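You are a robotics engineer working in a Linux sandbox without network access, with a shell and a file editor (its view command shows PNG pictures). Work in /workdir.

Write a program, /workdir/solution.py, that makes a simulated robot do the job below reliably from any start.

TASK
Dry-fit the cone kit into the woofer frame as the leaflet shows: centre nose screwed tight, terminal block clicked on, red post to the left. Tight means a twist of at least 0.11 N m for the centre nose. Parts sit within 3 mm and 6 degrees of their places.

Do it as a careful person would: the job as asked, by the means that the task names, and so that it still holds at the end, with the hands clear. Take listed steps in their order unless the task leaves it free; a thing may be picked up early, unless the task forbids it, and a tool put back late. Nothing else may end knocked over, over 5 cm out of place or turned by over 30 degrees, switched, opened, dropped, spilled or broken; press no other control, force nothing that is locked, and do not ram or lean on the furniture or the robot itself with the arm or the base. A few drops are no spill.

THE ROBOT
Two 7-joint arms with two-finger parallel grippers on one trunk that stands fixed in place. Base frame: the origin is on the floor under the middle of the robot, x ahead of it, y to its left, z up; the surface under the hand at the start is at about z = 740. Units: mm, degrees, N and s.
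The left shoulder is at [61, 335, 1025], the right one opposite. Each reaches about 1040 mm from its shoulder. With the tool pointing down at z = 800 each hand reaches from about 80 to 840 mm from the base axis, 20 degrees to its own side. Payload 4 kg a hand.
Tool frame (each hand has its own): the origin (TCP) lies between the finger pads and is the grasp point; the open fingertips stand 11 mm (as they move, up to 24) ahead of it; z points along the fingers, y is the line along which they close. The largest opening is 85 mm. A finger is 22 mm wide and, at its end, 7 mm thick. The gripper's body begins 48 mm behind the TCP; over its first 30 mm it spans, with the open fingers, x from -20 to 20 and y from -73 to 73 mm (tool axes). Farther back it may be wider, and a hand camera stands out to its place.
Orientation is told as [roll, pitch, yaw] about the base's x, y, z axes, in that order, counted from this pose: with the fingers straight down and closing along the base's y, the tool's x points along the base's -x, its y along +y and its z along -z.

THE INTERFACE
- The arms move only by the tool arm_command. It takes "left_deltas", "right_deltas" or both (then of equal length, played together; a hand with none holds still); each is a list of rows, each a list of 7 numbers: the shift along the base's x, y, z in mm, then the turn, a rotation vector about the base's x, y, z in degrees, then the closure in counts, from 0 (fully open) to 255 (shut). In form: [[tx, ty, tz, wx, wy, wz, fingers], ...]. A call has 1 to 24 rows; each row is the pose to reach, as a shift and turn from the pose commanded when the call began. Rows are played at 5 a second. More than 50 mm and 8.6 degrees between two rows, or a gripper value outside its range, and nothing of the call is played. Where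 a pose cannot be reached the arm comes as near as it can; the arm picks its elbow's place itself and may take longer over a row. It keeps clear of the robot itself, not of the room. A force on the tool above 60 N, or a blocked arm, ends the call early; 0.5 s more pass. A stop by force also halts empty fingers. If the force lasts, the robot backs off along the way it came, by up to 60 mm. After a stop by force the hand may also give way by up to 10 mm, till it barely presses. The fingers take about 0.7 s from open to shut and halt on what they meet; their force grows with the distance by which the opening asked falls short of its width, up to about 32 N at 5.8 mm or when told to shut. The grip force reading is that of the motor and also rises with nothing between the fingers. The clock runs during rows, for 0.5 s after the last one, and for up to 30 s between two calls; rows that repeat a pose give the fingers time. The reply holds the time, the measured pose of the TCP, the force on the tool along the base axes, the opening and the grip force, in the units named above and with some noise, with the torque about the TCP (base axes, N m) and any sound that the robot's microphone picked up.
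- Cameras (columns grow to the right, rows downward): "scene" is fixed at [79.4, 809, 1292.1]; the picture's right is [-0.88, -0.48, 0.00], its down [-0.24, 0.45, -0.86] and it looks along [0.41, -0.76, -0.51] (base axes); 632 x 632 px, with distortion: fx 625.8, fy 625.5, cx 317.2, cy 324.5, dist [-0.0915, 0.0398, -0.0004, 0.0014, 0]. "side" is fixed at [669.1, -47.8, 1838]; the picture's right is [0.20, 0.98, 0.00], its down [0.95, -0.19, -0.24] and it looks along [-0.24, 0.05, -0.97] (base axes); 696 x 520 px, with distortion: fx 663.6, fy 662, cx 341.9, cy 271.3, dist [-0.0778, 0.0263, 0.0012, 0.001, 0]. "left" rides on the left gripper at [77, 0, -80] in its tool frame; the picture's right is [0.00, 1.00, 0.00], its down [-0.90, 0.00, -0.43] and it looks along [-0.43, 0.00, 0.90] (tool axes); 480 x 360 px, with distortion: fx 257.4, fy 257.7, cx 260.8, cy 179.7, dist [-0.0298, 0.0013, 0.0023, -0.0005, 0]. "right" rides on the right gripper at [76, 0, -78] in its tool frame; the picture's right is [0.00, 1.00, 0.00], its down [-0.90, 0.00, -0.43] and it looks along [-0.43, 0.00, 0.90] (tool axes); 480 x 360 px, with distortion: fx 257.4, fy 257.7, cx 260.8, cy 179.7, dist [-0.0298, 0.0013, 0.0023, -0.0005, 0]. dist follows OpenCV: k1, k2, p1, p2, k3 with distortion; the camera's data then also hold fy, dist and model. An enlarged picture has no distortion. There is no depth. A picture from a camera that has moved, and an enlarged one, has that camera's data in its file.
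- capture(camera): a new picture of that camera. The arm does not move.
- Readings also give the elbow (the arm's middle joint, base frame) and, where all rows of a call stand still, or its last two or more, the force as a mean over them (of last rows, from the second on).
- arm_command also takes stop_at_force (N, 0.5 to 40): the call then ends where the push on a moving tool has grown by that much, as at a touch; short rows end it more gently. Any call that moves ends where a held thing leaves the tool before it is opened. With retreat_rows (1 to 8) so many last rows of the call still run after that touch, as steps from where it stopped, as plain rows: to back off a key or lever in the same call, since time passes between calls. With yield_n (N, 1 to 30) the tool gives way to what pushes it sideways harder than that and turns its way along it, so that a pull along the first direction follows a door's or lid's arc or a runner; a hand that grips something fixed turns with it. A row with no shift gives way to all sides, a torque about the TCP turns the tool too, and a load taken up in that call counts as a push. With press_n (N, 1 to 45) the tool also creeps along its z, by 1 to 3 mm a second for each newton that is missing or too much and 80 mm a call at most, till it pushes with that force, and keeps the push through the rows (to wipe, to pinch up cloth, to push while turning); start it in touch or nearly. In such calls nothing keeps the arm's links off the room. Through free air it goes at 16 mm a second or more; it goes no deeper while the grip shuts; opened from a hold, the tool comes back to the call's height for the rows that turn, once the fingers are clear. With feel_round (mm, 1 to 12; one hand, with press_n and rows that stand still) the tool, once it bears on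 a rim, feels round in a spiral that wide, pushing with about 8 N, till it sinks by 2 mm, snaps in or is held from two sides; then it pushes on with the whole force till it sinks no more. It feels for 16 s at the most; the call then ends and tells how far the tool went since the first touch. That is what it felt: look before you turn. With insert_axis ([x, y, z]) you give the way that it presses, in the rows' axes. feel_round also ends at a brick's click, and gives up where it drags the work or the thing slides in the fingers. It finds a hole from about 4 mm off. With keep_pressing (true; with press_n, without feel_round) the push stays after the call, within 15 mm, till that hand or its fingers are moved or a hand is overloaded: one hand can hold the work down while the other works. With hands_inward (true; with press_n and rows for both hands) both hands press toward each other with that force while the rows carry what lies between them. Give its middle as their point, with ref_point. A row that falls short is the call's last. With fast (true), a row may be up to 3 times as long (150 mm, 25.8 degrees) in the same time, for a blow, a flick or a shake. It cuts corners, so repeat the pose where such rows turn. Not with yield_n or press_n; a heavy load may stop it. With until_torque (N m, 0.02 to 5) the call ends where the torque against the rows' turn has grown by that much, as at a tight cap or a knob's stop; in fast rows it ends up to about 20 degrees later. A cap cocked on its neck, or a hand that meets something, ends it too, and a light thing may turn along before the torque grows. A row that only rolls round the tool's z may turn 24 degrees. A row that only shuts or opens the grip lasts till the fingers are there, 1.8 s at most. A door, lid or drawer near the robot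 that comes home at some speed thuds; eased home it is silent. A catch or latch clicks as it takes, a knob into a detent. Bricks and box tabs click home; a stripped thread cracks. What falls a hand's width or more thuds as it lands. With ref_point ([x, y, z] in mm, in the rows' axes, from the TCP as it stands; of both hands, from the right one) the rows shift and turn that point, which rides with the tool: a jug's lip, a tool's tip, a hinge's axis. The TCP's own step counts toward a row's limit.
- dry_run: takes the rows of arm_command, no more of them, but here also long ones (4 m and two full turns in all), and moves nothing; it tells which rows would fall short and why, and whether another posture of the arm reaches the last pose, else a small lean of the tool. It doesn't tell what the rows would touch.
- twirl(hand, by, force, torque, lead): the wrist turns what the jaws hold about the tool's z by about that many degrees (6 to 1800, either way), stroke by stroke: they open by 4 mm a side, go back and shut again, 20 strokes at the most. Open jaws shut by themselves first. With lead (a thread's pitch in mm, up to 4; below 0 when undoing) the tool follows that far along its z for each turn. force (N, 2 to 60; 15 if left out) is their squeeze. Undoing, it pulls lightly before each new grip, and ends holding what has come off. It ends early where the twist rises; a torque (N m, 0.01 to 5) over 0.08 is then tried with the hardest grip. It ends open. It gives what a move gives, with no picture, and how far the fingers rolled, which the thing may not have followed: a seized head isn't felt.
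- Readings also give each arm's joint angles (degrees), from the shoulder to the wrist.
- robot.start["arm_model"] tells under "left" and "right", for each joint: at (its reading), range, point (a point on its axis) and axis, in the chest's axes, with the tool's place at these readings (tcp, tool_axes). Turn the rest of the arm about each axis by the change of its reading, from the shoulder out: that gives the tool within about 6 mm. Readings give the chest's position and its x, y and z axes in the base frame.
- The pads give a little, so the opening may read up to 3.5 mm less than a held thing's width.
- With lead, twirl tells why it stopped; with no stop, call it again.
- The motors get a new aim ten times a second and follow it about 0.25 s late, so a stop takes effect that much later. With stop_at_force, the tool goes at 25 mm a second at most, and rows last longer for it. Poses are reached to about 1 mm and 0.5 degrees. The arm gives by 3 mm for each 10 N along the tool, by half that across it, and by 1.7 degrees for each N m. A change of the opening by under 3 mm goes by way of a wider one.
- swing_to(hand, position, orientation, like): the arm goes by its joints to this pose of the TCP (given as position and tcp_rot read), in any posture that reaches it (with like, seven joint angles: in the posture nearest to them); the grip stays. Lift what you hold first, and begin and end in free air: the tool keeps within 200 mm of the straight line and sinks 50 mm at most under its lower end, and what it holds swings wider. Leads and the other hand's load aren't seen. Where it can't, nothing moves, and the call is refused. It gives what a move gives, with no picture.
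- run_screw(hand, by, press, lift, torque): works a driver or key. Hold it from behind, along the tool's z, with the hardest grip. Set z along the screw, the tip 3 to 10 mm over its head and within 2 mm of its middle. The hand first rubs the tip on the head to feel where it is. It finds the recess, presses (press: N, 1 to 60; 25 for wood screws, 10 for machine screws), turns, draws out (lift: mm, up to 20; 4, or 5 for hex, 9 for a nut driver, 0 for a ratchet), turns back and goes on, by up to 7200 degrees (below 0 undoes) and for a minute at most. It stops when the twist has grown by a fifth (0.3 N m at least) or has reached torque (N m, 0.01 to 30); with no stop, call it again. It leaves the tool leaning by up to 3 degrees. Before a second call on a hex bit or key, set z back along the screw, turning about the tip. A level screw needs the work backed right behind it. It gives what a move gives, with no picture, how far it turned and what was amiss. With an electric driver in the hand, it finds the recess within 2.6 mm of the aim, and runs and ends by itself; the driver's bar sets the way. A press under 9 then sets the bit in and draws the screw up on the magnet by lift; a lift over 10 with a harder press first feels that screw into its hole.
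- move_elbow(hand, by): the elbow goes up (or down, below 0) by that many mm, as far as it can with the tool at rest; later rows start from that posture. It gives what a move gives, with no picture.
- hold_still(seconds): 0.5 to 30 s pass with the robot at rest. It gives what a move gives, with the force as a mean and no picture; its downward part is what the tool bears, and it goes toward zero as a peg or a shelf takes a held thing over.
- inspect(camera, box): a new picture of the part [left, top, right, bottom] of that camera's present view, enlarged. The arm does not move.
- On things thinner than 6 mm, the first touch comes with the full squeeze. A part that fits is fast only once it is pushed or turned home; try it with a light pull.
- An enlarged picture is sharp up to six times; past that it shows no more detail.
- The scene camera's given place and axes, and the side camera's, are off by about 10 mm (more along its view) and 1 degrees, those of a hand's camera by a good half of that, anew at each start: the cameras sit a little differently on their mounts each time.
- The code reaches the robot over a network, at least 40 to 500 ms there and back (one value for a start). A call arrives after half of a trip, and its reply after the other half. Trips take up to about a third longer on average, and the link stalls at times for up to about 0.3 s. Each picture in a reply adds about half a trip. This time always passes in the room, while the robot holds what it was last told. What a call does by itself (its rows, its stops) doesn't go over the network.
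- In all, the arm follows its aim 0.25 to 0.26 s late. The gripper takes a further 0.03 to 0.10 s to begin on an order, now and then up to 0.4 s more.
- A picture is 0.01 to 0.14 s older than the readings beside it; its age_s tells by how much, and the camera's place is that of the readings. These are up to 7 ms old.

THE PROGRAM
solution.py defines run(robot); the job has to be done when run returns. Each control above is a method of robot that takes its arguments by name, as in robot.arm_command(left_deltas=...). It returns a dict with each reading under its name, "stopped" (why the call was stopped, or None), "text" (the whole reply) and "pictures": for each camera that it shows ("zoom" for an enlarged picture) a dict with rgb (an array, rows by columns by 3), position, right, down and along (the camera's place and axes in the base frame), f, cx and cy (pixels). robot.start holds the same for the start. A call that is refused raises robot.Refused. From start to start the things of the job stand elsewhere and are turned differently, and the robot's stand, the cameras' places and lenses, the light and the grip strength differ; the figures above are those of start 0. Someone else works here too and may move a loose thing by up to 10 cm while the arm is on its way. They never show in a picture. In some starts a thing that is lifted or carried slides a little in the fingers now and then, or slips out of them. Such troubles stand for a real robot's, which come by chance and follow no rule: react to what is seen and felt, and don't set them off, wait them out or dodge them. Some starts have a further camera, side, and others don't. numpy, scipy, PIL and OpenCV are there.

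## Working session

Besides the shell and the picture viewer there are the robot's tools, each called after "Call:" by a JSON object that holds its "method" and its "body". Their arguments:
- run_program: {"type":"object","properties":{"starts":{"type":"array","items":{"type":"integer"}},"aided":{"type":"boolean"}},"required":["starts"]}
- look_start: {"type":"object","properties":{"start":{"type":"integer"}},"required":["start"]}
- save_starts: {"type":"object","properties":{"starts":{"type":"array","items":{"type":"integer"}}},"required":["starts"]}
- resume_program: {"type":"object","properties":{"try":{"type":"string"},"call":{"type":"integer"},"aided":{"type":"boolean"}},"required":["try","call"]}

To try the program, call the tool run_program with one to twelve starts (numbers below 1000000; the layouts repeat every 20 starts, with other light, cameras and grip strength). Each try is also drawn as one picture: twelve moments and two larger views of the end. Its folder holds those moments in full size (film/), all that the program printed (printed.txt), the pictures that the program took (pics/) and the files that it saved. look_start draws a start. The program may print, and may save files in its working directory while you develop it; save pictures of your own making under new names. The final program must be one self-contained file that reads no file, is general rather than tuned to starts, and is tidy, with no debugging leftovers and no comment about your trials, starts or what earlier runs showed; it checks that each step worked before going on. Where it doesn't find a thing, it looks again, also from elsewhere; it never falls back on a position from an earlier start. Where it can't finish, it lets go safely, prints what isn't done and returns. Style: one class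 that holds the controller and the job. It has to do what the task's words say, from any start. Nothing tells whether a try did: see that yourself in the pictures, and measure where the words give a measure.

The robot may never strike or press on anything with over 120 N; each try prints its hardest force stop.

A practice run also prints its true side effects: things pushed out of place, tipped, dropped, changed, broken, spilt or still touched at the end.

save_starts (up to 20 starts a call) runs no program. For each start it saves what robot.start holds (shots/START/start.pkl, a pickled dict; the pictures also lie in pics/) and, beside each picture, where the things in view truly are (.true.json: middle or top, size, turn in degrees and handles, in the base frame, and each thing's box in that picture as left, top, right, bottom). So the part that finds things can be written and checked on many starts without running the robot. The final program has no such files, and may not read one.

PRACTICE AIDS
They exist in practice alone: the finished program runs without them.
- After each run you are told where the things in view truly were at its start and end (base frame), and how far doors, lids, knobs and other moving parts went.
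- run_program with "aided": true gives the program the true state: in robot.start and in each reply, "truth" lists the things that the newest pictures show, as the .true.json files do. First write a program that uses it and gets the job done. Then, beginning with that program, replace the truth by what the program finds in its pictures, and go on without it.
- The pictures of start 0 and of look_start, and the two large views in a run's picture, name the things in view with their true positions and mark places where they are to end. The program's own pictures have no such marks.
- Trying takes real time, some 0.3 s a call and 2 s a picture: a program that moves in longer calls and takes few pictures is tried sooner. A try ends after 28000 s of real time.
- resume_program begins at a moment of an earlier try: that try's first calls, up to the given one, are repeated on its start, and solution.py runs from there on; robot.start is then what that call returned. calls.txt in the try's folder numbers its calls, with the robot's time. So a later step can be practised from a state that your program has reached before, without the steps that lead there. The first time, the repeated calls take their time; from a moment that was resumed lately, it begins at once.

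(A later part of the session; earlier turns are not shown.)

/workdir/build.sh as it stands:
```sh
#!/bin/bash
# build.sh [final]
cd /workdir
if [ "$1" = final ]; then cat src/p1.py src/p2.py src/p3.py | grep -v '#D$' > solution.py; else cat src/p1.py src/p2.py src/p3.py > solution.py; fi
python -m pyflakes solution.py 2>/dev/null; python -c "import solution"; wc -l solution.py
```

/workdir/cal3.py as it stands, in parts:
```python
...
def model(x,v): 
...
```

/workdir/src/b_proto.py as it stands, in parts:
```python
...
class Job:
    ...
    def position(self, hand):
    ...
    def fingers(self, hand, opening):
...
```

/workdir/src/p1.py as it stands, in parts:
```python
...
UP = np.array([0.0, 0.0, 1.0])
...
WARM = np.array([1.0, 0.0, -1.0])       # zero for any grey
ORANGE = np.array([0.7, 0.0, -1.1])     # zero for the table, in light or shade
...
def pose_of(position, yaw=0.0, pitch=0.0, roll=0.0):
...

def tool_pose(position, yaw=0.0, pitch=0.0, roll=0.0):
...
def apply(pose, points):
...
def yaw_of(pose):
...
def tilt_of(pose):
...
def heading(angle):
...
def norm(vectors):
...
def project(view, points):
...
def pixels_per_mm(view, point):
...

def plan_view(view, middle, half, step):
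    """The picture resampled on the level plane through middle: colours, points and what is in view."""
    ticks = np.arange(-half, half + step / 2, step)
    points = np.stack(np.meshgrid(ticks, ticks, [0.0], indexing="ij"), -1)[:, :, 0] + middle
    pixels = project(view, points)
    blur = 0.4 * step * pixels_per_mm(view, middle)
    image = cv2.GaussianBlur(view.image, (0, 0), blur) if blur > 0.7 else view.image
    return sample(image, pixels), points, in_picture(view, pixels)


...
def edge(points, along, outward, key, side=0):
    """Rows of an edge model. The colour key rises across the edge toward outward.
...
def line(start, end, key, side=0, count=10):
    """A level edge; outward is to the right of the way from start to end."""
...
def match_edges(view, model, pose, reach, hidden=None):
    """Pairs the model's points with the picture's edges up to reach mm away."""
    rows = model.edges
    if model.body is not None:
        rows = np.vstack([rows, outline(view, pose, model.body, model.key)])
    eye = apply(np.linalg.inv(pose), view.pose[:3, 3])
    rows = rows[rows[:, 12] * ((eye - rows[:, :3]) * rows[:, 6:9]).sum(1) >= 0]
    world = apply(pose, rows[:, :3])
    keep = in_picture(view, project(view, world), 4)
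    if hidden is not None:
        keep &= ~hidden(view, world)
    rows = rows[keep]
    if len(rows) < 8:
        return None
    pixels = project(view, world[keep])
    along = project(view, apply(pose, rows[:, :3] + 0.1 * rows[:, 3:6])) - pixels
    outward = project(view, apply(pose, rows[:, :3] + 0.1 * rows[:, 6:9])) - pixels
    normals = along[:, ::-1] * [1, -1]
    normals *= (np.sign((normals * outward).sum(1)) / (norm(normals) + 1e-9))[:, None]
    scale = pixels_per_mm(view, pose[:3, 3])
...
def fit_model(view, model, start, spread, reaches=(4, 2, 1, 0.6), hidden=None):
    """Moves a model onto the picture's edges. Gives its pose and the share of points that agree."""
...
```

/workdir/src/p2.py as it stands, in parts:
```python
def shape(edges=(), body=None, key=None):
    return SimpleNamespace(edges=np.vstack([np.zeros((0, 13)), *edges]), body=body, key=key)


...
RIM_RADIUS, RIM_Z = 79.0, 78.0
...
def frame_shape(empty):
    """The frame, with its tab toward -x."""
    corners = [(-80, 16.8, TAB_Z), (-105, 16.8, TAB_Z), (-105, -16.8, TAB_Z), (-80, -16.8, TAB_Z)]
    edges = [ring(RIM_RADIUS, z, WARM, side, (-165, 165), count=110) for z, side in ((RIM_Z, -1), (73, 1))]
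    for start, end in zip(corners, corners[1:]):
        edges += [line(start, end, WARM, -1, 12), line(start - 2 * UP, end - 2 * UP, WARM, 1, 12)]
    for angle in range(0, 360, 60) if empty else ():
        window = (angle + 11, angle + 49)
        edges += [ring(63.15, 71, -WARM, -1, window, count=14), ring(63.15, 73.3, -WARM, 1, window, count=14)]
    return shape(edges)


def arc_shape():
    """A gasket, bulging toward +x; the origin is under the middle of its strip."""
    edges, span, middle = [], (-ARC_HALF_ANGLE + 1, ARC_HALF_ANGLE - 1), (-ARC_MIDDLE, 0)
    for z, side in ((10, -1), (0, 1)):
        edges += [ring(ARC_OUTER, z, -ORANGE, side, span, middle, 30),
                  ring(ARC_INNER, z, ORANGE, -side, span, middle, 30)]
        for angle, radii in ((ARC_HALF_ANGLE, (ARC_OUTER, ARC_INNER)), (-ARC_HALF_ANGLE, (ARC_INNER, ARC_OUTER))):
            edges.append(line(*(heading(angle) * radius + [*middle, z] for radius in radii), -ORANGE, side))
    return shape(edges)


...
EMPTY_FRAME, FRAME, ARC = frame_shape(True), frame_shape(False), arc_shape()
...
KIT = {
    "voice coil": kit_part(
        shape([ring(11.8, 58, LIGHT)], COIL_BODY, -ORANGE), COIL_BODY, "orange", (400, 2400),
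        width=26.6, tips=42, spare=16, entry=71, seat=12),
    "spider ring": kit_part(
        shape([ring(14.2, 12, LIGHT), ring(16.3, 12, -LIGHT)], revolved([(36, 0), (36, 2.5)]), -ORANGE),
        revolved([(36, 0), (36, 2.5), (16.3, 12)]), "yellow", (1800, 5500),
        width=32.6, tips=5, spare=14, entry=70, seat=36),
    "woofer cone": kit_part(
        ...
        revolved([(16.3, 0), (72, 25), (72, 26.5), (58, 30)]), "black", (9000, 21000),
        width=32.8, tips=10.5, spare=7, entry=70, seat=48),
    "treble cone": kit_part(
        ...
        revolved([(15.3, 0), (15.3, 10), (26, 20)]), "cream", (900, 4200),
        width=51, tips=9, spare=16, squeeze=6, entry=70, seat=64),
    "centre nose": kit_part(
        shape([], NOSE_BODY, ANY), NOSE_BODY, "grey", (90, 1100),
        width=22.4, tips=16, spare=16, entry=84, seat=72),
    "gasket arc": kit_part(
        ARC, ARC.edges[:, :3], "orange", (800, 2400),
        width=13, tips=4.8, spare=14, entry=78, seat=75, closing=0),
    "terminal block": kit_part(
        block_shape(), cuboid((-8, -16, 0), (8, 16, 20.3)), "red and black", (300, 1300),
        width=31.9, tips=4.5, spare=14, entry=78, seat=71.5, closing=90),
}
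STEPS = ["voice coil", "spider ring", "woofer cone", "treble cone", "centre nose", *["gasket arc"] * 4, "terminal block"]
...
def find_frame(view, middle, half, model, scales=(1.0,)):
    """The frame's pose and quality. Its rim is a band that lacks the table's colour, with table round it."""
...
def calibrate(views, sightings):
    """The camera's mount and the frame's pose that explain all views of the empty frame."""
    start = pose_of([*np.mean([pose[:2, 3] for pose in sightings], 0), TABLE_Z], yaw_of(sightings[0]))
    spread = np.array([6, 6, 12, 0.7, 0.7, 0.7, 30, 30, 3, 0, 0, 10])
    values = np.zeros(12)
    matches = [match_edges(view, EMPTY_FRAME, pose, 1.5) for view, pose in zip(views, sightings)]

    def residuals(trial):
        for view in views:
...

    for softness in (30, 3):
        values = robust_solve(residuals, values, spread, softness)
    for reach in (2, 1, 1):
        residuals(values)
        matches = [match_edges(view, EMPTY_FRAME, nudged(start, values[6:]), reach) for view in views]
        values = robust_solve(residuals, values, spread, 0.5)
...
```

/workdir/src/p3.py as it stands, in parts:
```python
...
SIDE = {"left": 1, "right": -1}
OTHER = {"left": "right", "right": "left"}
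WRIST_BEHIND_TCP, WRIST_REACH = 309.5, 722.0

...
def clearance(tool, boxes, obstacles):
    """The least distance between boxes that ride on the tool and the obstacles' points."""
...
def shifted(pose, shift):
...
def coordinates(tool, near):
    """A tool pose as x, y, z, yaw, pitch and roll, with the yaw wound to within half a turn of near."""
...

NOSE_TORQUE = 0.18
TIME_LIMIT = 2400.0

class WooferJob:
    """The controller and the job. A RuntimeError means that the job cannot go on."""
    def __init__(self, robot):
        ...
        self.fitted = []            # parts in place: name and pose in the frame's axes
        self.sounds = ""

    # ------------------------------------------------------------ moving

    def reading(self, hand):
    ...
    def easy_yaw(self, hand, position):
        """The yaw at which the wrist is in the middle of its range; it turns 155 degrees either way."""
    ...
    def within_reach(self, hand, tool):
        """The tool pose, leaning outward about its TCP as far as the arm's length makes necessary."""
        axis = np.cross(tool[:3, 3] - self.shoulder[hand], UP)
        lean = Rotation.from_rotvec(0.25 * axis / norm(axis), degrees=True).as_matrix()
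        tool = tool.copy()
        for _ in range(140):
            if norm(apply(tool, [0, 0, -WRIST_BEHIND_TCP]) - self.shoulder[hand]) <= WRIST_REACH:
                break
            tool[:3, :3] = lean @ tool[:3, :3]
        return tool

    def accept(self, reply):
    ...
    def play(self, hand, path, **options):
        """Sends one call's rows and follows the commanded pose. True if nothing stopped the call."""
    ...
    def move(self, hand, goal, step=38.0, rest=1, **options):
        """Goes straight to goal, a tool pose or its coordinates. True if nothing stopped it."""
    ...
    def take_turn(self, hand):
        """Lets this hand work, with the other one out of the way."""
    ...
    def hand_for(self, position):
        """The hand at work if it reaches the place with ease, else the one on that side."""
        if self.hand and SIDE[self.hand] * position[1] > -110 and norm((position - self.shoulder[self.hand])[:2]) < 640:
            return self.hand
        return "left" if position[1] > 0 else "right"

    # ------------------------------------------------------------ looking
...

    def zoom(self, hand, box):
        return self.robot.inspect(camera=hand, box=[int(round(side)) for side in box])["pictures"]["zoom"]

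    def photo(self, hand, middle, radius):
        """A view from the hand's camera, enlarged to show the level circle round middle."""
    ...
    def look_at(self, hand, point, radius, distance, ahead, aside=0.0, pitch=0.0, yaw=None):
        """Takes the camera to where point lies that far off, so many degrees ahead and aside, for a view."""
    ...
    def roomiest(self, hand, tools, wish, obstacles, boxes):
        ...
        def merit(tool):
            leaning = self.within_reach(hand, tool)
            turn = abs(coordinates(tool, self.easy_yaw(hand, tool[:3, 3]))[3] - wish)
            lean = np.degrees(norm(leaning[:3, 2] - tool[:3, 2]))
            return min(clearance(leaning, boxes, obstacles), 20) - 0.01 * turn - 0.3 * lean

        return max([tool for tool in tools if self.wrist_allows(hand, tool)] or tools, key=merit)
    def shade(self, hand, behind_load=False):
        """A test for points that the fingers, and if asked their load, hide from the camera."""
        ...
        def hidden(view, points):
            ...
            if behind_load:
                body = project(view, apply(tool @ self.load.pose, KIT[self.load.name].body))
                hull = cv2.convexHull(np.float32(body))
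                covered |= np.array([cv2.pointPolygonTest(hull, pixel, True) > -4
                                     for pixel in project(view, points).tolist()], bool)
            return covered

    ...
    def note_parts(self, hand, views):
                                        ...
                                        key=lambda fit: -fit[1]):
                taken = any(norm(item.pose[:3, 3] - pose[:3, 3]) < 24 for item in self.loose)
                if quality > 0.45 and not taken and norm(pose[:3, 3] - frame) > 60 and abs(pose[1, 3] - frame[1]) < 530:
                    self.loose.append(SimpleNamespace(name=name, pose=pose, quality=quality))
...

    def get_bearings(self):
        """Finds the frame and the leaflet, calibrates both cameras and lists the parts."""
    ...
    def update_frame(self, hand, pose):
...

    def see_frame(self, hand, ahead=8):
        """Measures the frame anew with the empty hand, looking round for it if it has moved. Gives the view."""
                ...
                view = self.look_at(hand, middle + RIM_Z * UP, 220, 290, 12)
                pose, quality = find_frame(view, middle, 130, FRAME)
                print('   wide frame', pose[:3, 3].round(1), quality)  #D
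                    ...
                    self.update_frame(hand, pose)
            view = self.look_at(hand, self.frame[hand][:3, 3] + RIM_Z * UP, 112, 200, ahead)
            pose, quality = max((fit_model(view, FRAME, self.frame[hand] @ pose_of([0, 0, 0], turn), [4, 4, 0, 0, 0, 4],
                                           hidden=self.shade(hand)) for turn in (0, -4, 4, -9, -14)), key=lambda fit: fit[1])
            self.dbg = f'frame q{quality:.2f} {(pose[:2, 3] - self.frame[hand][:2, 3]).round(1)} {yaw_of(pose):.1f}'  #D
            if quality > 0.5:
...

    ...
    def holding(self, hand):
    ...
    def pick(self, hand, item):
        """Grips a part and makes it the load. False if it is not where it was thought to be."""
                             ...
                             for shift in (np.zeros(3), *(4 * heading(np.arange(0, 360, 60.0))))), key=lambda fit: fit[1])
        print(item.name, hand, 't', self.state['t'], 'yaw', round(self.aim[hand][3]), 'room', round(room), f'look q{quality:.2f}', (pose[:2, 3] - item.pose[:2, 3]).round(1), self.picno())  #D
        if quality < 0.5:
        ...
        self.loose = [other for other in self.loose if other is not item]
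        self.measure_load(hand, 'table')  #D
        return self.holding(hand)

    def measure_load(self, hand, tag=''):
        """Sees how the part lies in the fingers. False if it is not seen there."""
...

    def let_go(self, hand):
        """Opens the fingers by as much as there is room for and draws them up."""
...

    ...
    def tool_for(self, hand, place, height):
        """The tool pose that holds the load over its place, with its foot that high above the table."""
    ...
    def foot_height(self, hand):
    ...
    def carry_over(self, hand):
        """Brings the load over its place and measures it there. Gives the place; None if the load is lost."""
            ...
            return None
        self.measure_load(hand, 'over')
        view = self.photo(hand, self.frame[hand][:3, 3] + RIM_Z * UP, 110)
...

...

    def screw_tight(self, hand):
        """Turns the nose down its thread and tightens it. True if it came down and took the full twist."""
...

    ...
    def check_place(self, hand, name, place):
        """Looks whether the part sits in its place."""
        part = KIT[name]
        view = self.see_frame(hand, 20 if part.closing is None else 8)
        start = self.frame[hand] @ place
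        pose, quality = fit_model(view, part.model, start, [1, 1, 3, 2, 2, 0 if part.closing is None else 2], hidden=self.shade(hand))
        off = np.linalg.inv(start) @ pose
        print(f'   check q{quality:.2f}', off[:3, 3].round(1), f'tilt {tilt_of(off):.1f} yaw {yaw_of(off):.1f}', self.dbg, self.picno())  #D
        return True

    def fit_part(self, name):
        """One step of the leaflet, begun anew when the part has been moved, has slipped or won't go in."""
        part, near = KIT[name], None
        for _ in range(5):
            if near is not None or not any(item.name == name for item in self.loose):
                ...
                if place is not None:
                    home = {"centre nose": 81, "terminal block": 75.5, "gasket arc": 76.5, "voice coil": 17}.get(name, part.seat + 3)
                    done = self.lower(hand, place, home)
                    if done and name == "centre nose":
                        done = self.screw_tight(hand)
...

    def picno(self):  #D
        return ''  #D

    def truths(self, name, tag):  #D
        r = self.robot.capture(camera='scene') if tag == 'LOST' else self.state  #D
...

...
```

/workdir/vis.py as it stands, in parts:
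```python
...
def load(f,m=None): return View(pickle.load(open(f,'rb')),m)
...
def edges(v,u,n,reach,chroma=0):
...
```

```bash
cd /workdir && cp -r src src_015 && python - <<'E'
import re
def sub(f,a,b,n=1):
    s=open(f).read()
    assert s.count(a)>=1,(f,a)
    if n==1: assert s.count(a)==1,(f,a,s.count(a))
    open(f,'w').write(s.replace(a,b))
P1,P2,P3='src/p1.py','src/p2.py','src/p3.py'
sub(P1,'''def plan_view(''','''def behind(view, points, body):
    """Which points lie within a body's outline in the picture, or within a millimetre of it."""
    corners = cv2.convexHull(np.float32(project(view, body)))[:, 0]
    normals = (np.roll(corners, -1, 0) - corners)[:, ::-1] * [1, -1]
    beyond = ((project(view, points)[:, None] - corners) * normals).sum(2) / norm(normals)
    return beyond.max(1) < 1.0 + pixels_per_mm(view, body.mean(0))


def plan_view(''')
sub(P1,'''    if hidden is not None:
        keep &= ~hidden(view, world)
''','''    for body in model.covers:
        keep &= ~behind(view, world, apply(pose, body))
    if hidden is not None:
        keep &= ~hidden(view, world)
''')
sub(P2,'''def shape(edges=(), body=None, key=None):
    return SimpleNamespace(edges=np.vstack([np.zeros((0, 13)), *edges]), body=body, key=key)
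''','''def shape(edges=(), body=None, key=None, covers=()):
    """An edge model: fixed edges, the outline of a body with its colour key, and bodies that hide edges."""
    return SimpleNamespace(edges=np.vstack([np.zeros((0, 13)), *edges]), body=body, key=key, covers=covers)
''')
sub(P2,'''(-165, 165), count=110)''','''(-165, 165), count=160)''')
sub(P2,'''[line(start, end, WARM, -1, 12), line(start - 2 * UP, end - 2 * UP, WARM, 1, 12)]''','''[line(start, end, WARM, -1, 16), line(start - 2 * UP, end - 2 * UP, WARM, 1, 16)]''')
sub(P2,'''    for reach in (2, 1, 1):
        residuals(values)
''','''    for reach in (2, 1, 1, 1):
        if reach == 1 and abs(values[8]) < 3.5:
            values[8] = spread[8] = 0       # the views tell the table's height less well than it is known
        residuals(values)
''')
sub(P2,'''for radius in radii), -ORANGE, side))''','''for radius in radii), -ORANGE, side, 14))''')
# reach
sub(P3,'''WRIST_BEHIND_TCP, WRIST_REACH = 309.5, 722.0''','''WRIST_BEHIND_TCP = 309.5
WRIST_NEAREST, WRIST_FARTHEST = 245.0, 722.0      # from the shoulder''')
sub(P3,'''        """The tool pose, leaning outward about its TCP as far as the arm's length makes necessary."""
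        axis = np.cross(tool[:3, 3] - self.shoulder[hand], UP)
        lean = Rotation.from_rotvec(0.25 * axis / norm(axis), degrees=True).as_matrix()
        tool = tool.copy()
        for _ in range(140):
            if norm(apply(tool, [0, 0, -WRIST_BEHIND_TCP]) - self.shoulder[hand]) <= WRIST_REACH:
                break
            tool[:3, :3] = lean @ tool[:3, :3]
        return tool
''','''        """The tool pose, leaning about its TCP as far as the arm's reach makes necessary."""
        axis = np.cross(tool[:3, 3] - self.shoulder[hand], UP)
        lean = Rotation.from_rotvec(0.25 * axis / norm(axis), degrees=True).as_matrix()
        tool = tool.copy()
        for _ in range(140):
            reach = norm(apply(tool, [0, 0, -WRIST_BEHIND_TCP]) - self.shoulder[hand])
            if WRIST_NEAREST <= reach <= WRIST_FARTHEST:
                break
            tool[:3, :3] = (lean if reach > WRIST_FARTHEST else lean.T) @ tool[:3, :3]
        return tool

    def lean_for(self, hand, tool):
        return tilt_of(np.linalg.inv(tool) @ self.within_reach(hand, tool))
''')
sub(P3,'''        """The hand at work if it reaches the place with ease, else the one on that side."""
        if self.hand and SIDE[self.hand] * position[1] > -110 and norm((position - self.shoulder[self.hand])[:2]) < 640:
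            return self.hand
        return "left" if position[1] > 0 else "right"
''','''        """The hand that reaches this place on the table with less lean, or else with less ado."""
        def effort(hand):
            lean = self.lean_for(hand, tool_pose(position + 30 * UP))
            return 1000 * lean - SIDE[hand] * position[1] + 200 * (hand != self.hand)

        return min(SIDE, key=effort)
''')
sub(P3,'''            leaning = self.within_reach(hand, tool)
            turn = abs(coordinates(tool, self.easy_yaw(hand, tool[:3, 3]))[3] - wish)
            lean = np.degrees(norm(leaning[:3, 2] - tool[:3, 2]))
            return min(clearance(leaning, boxes, obstacles), 20) - 0.01 * turn - 0.3 * lean
''','''            leaning = self.within_reach(hand, tool)
            turn = abs(coordinates(tool, self.easy_yaw(hand, tool[:3, 3]))[3] - wish)
            lean, sideways = np.degrees(norm(leaning[:3, 1:3].T - tool[:3, 1:3].T))[::-1]
            return min(clearance(leaning, boxes, obstacles), 20) - 0.01 * turn - 0.3 * lean - 2 * sideways
''')
sub(P3,'''                body = project(view, apply(tool @ self.load.pose, KIT[self.load.name].body))
                hull = cv2.convexHull(np.float32(body))
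                covered |= np.array([cv2.pointPolygonTest(hull, pixel, True) > -4
                                     for pixel in project(view, points).tolist()], bool)
''','''                covered |= behind(view, points, apply(tool @ self.load.pose, KIT[self.load.name].body))
''')
sub(P3,'''                taken = any(norm(item.pose[:3, 3] - pose[:3, 3]) < 24 for item in self.loose)
''','''                body = np.vstack([pose[:3, 3], apply(pose, KIT[name].body[::4])])[:, None, :2]
                taken = any(norm(body - apply(item.pose, KIT[item.name].body)[:, :2]).min() < 2.5
                            or norm(item.pose[:3, 3] - pose[:3, 3]) < 12 for item in self.loose)
''')
sub(P3,'''    def see_frame(self, hand, ahead=8):''','''    def frame_model(self):
        return shape([FRAME.edges], covers=[apply(item.pose, KIT[item.name].body) for item in self.fitted[3:]])

    def see_frame(self, hand):''')
sub(P3,'''find_frame(view, middle, 130, FRAME)''','''find_frame(view, middle, 130, self.frame_model())''')
sub(P3,'''            view = self.look_at(hand, self.frame[hand][:3, 3] + RIM_Z * UP, 112, 200, ahead)
            pose, quality = max((fit_model(view, FRAME, self.frame[hand] @ pose_of([0, 0, 0], turn), [4, 4, 0, 0, 0, 4],
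                                           hidden=self.shade(hand)) for turn in (0, -4, 4, -9, -14)), key=lambda fit: fit[1])
''','''            view = self.look_at(hand, self.frame[hand][:3, 3] + RIM_Z * UP, 112, 230, 15)
            pose, quality = best_fit(view, self.frame_model(), [self.frame[hand] @ pose_of([0, 0, 0], turn) for turn in (0, -4, 4, -9, -14)],
                                     [4, 4, 0, 0, 0, 4], hidden=self.shade(hand))
''')
sub(P3,'''self.see_frame(hand, 20 if part.closing is None else 8)''','''self.see_frame(hand)''')
open(P1,'a').write('''def best_fit(view, model, starts, spread, reaches=(4, 2, 1, 0.6), hidden=None):
    return max((fit_model(view, model, start, spread, reaches, hidden) for start in starts), key=lambda fit: fit[1])


''')
E
tail -12 src/p1.py; python - <<'E'
import cv2,numpy as np
h=cv2.convexHull(np.float32([[0,0],[10,0],[10,10],[0,10],[5,5]]))[:,0]
n=(np.roll(h,-1,0)-h)[:,::-1]*[1,-1]
print(h,((np.array([[5,5],[12,5]])[:,None]-h)*n).sum(2)/np.linalg.norm(n,axis=1))
E
```

```text
        if match is None or match.found.sum() < 8:
            return start, 0.0
        change = robust_solve(lambda c: misfit(match, nudged(start, c)), change, spread,
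                              max(0.5, 0.25 * reach * match.scale))
    pose = nudged(start, change)
    return pose, (abs(misfit(match, pose)) < max(0.8, 0.35 * match.scale)).sum() / len(match.points)


def best_fit(view, model, starts, spread, reaches=(4, 2, 1, 0.6), hidden=None):
    return max((fit_model(view, model, start, spread, reaches, hidden) for start in starts), key=lambda fit: fit[1])


[[ 0.  0.]
 [10.  0.]
 [10. 10.]
 [ 0. 10.]] [[ -5.  -5.  -5.  -5.]
 [ -5.   2.  -5. -12.]]
```

```bash
cd /workdir && python - <<'E'
def sub(f,a,b,n=1):
    s=open(f).read()
    assert s.count(a)==1,(f,a,s.count(a))
    open(f,'w').write(s.replace(a,b))
def between(f,a,b,new):
    s=open(f).read(); i=s.index(a); j=s.index(b,i)
    open(f,'w').write(s[:i]+new+s[j:])
P1,P2,P3='src/p1.py','src/p2.py','src/p3.py'
between(P3,'    def measure_load(','    def let_go(','''    def measure_load(self, hand):
        """Sees how the part lies in the fingers. False if it is not seen there."""
        part, tool = KIT[self.load.name], self.tool(hand)
        start = tool @ self.load.pose
        view = self.photo(hand, apply(start, part.height / 2 * UP), part.radius + 16)
        turn = 0 if part.closing is None else 3
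        starts = [shifted(start, shift * tool[:3, 0]) for shift in (0, -2, 2, -4, 4)]
        pose, quality = best_fit(view, part.model, starts, [2, 2, 0, 0, 0, turn], (2, 1, 0.6), self.shade(hand))
        free, q2 = best_fit(view, part.model, starts + [pose], [2, 2, 2, 3, 3, turn], (3, 1.5, 1, 0.6), self.shade(hand))  #D
        d = lambda p: np.r_[tool[:3, :3].T @ (p[:3, 3] - start[:3, 3]), tool[:3, :3].T @ Rotation.from_matrix(p[:3, :3] @ start[:3, :3].T).as_rotvec(degrees=True)].round(1)  #D
        print('   hand', self.state[hand + '_width'], f'q{quality:.2f}', d(pose)[[0, 1, 5]], f'free q{q2:.2f}', d(free), self.picno('hand'))  #D
        if quality > 0.45:
            self.load.pose = np.linalg.inv(tool) @ pose
        return quality > 0.45

    def measure_frame(self, hand):
        """Sees where the frame stands under the load. False if it is not where it was."""
        view = self.photo(hand, self.frame[hand][:3, 3] + RIM_Z * UP, 110)
        starts = [shifted(self.frame[hand], shift) for shift in (np.zeros(3), *(2 * heading(np.arange(0, 360, 90.0))))]
        pose, quality = best_fit(view, self.frame_model(), starts, [1.5, 1.5, 0, 0, 0, 0.3], (2, 1, 0.6), self.shade(hand, True))
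        print(f'   frame q{quality:.2f}', (pose[:2, 3] - self.frame[hand][:2, 3]).round(1), round(yaw_of(pose) - yaw_of(self.frame[hand]), 1), 'yaw', round(self.aim[hand][3]), self.picno('frame'))  #D
        if quality > 0.4:
            self.update_frame(hand, pose)
        return quality > 0.4

''')
sub(P3,'''        self.measure_load(hand, 'table')  #D
''','''        keep = self.load.pose.copy(); self.measure_load(hand); self.load.pose = keep  #D
''')
between(P3,'''        self.measure_load(hand, 'over')''','''    def screw_tight(''','''        self.measure_load(hand)
        self.measure_frame(hand)
        return place

    def probe(self, hand, place, depth):
        """Lowers the load over a place, from just above the work, till it touches. Gives its foot's height."""
        part = KIT[self.load.name]
        hover = self.tool_for(hand, place, part.entry + 2.5)
        for _ in range(3):
            self.move(hand, hover, step=10)
            if norm((self.tool(hand) - hover)[:2, 3]) < 0.7:
                break
        self.move(hand, self.tool_for(hand, place, depth), step=1.2, stop_at_force=2)
        return self.foot_height(hand)

    def load_offset(self, hand, place):  #D
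        o = np.linalg.inv(self.frame[hand] @ place) @ self.tool(hand) @ self.load.pose  #D
        return [*o[:2, 3].round(1).tolist(), round(float(yaw_of(o)), 1), round(float(self.foot_height(hand)), 1)]  #D

    def lower(self, hand, place):
        """Lowers the load onto its seat, trying the spots round about where it meets an edge."""
        part = KIT[self.load.name]
        for shift in PROBES:
            inside = self.probe(hand, place @ pose_of(shift), part.inside - 3) < part.inside
            print('   probe', shift[:2].round(1), self.load_offset(hand, place), self.state[hand + '_width'], self.sounds)  #D
            if inside or not self.holding(hand):
                break
        if inside and not self.state["stopped"]:
            self.move(hand, self.tool_for(hand, place, self.foot_height(hand)), rest=0)
            self.move(hand, self.tool_for(hand, place, part.seat - 3), step=2 if part.inside - part.seat < 15 else 4, stop_at_force=2.5)
        if inside and self.foot_height(hand) > part.home:
            self.play(hand, [self.aim[hand]] * int(3 + (self.foot_height(hand) - part.seat) / 3), press_n=4)
            print('   pushed')  #D
        print('   lower', self.load_offset(hand, place), self.state[hand + '_width'], self.sounds)  #D
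        return self.holding(hand) and self.foot_height(hand) < part.home

''')
sub(P3,'''                    home = {"centre nose": 81, "terminal block": 75.5, "gasket arc": 76.5, "voice coil": 17}.get(name, part.seat + 3)
                    done = self.lower(hand, place, home)
''','''                    done = self.lower(hand, place)
''')
sub(P3,'''        part, near = KIT[name], None
''','''        near = None
''')
sub(P3,'''NOSE_TORQUE = 0.18
''','''PROBES = [np.zeros(3), *(1.3 * heading(np.arange(0, 720, 120.0) + [0, 0, 0, 60, 60, 60])), *(2.4 * heading(np.arange(0, 1080, 135.0)))]
NOSE_TORQUE = 0.18
''')
between(P3,'    def picno(','    def truths(','''    def picno(self, tag=''):  #D
        h = self.hand  #D
        self.log = getattr(self, 'log', []) + [dict(tag=tag, n=self.zooms, hand=h, tool=self.tool(h), width=self.state[h + '_width'], mount=self.mount[h], balance=self.balance[h], frame=self.frame[h], load=self.load and (self.load.name, self.load.pose), fitted=[(i.name, i.pose) for i in self.fitted], truth=self.state.get('truth'))]  #D
        __import__('pickle').dump(self.log, open('log.pkl', 'wb'))  #D
        return '#%d' % self.zooms  #D

''')
sub(P3,'''    def zoom(self, hand, box):
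''','''    def zoom(self, hand, box):
        self.zooms = getattr(self, 'zooms', -1) + 1  #D
''')
sub(P3,'''(pose[:2, 3] - item.pose[:2, 3]).round(1), self.picno())''','''(pose[:2, 3] - item.pose[:2, 3]).round(1), self.picno('look'))''')
sub(P3,'''self.dbg, self.picno())''','''self.dbg, self.picno('check'))''')
sub(P3,'''        self.sounds = ""

''','''        self.sounds = ""
        np.set_printoptions(suppress=True, linewidth=200)  #D

''')
sub(P3,'''        off = np.linalg.inv(start) @ pose
''','''        off = np.linalg.inv(start) @ pose
        p2, q2 = best_fit(view, part.model, [start @ pose_of(s) for s in PROBES[:1] + PROBES[7::2]], [2, 2, 0, 0, 0, 0 if part.closing is None else 2], (2, 1, 0.6), self.shade(hand))  #D
        o2 = np.linalg.inv(start) @ p2; print(f'   level q{q2:.2f}', o2[:2, 3].round(1), round(yaw_of(o2), 1), end='')  #D
''')
sub(P2,'entry=71, seat=12)','entry=71, inside=66, home=16, seat=12)')
sub(P2,'entry=70, seat=36)','entry=70, inside=66, home=38.5, seat=36)')
sub(P2,'entry=70, seat=48)','entry=70, inside=66, home=50.5, seat=48)')
sub(P2,'entry=70, seat=64)','entry=70, inside=66.5, home=66.5, seat=64)')
sub(P2,'entry=84, seat=72)','entry=84, inside=81, home=81, seat=72)')
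sub(P2,'entry=78, seat=75, closing','entry=78, inside=76.3, home=76.3, seat=75, closing')
sub(P2,'entry=78, seat=71.5, closing','entry=78, inside=76.3, home=76.3, seat=71.5, closing')
E
cat > src/x_peck.py <<'E'


def run(robot):
    j = WooferJob(robot)
    j.get_bearings()
    for name in STEPS[:4]:
        j.fit_part(name)
    name = "gasket arc"
    for k in range(2):
        item = [i for i in j.loose if i.name == name][0]
        hand = j.hand_for(item.pose[:3, 3]); j.take_turn(hand)
        if not j.pick(hand, item):
            j.loose = [o for o in j.loose if o is not item]; j.let_go(hand); continue
        place = j.carry_over(hand)
        print('SLOT', round(yaw_of(place)))
        scan = [(r, 0) for r in (0, -1, 1, -2, 2, -3, -4)] if k == 0 else [(0, 0), (-0.5, 1.5), (-0.5, -1.5), (-0.5, 2.5), (-0.5, -2.5), (-0.5, 3.5), (-0.5, -3.5)]
        for n, (r, t) in enumerate(scan + [(0, 0)]):
            j.probe(hand, place @ pose_of([r, t, 0]), 72.5)
            print('PECK', (r, t), j.load_offset(hand, place), j.state[hand + '_contact_force'], j.state[hand + '_moment'], j.state['t'])
            if n < len(scan):
                j.move(hand, j.tool_for(hand, place, 84), step=5)
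                j.measure_load(hand); j.measure_frame(hand)
        j.let_go(hand)
        j.fitted.append(SimpleNamespace(name=name, pose=place))
        j.check_place(hand, name, place)
        j.truths(name, '')
    print('.' * 1500)
E
./build.sh && cat src/x_peck.py >> solution.py
```

```text
1135 solution.py
```

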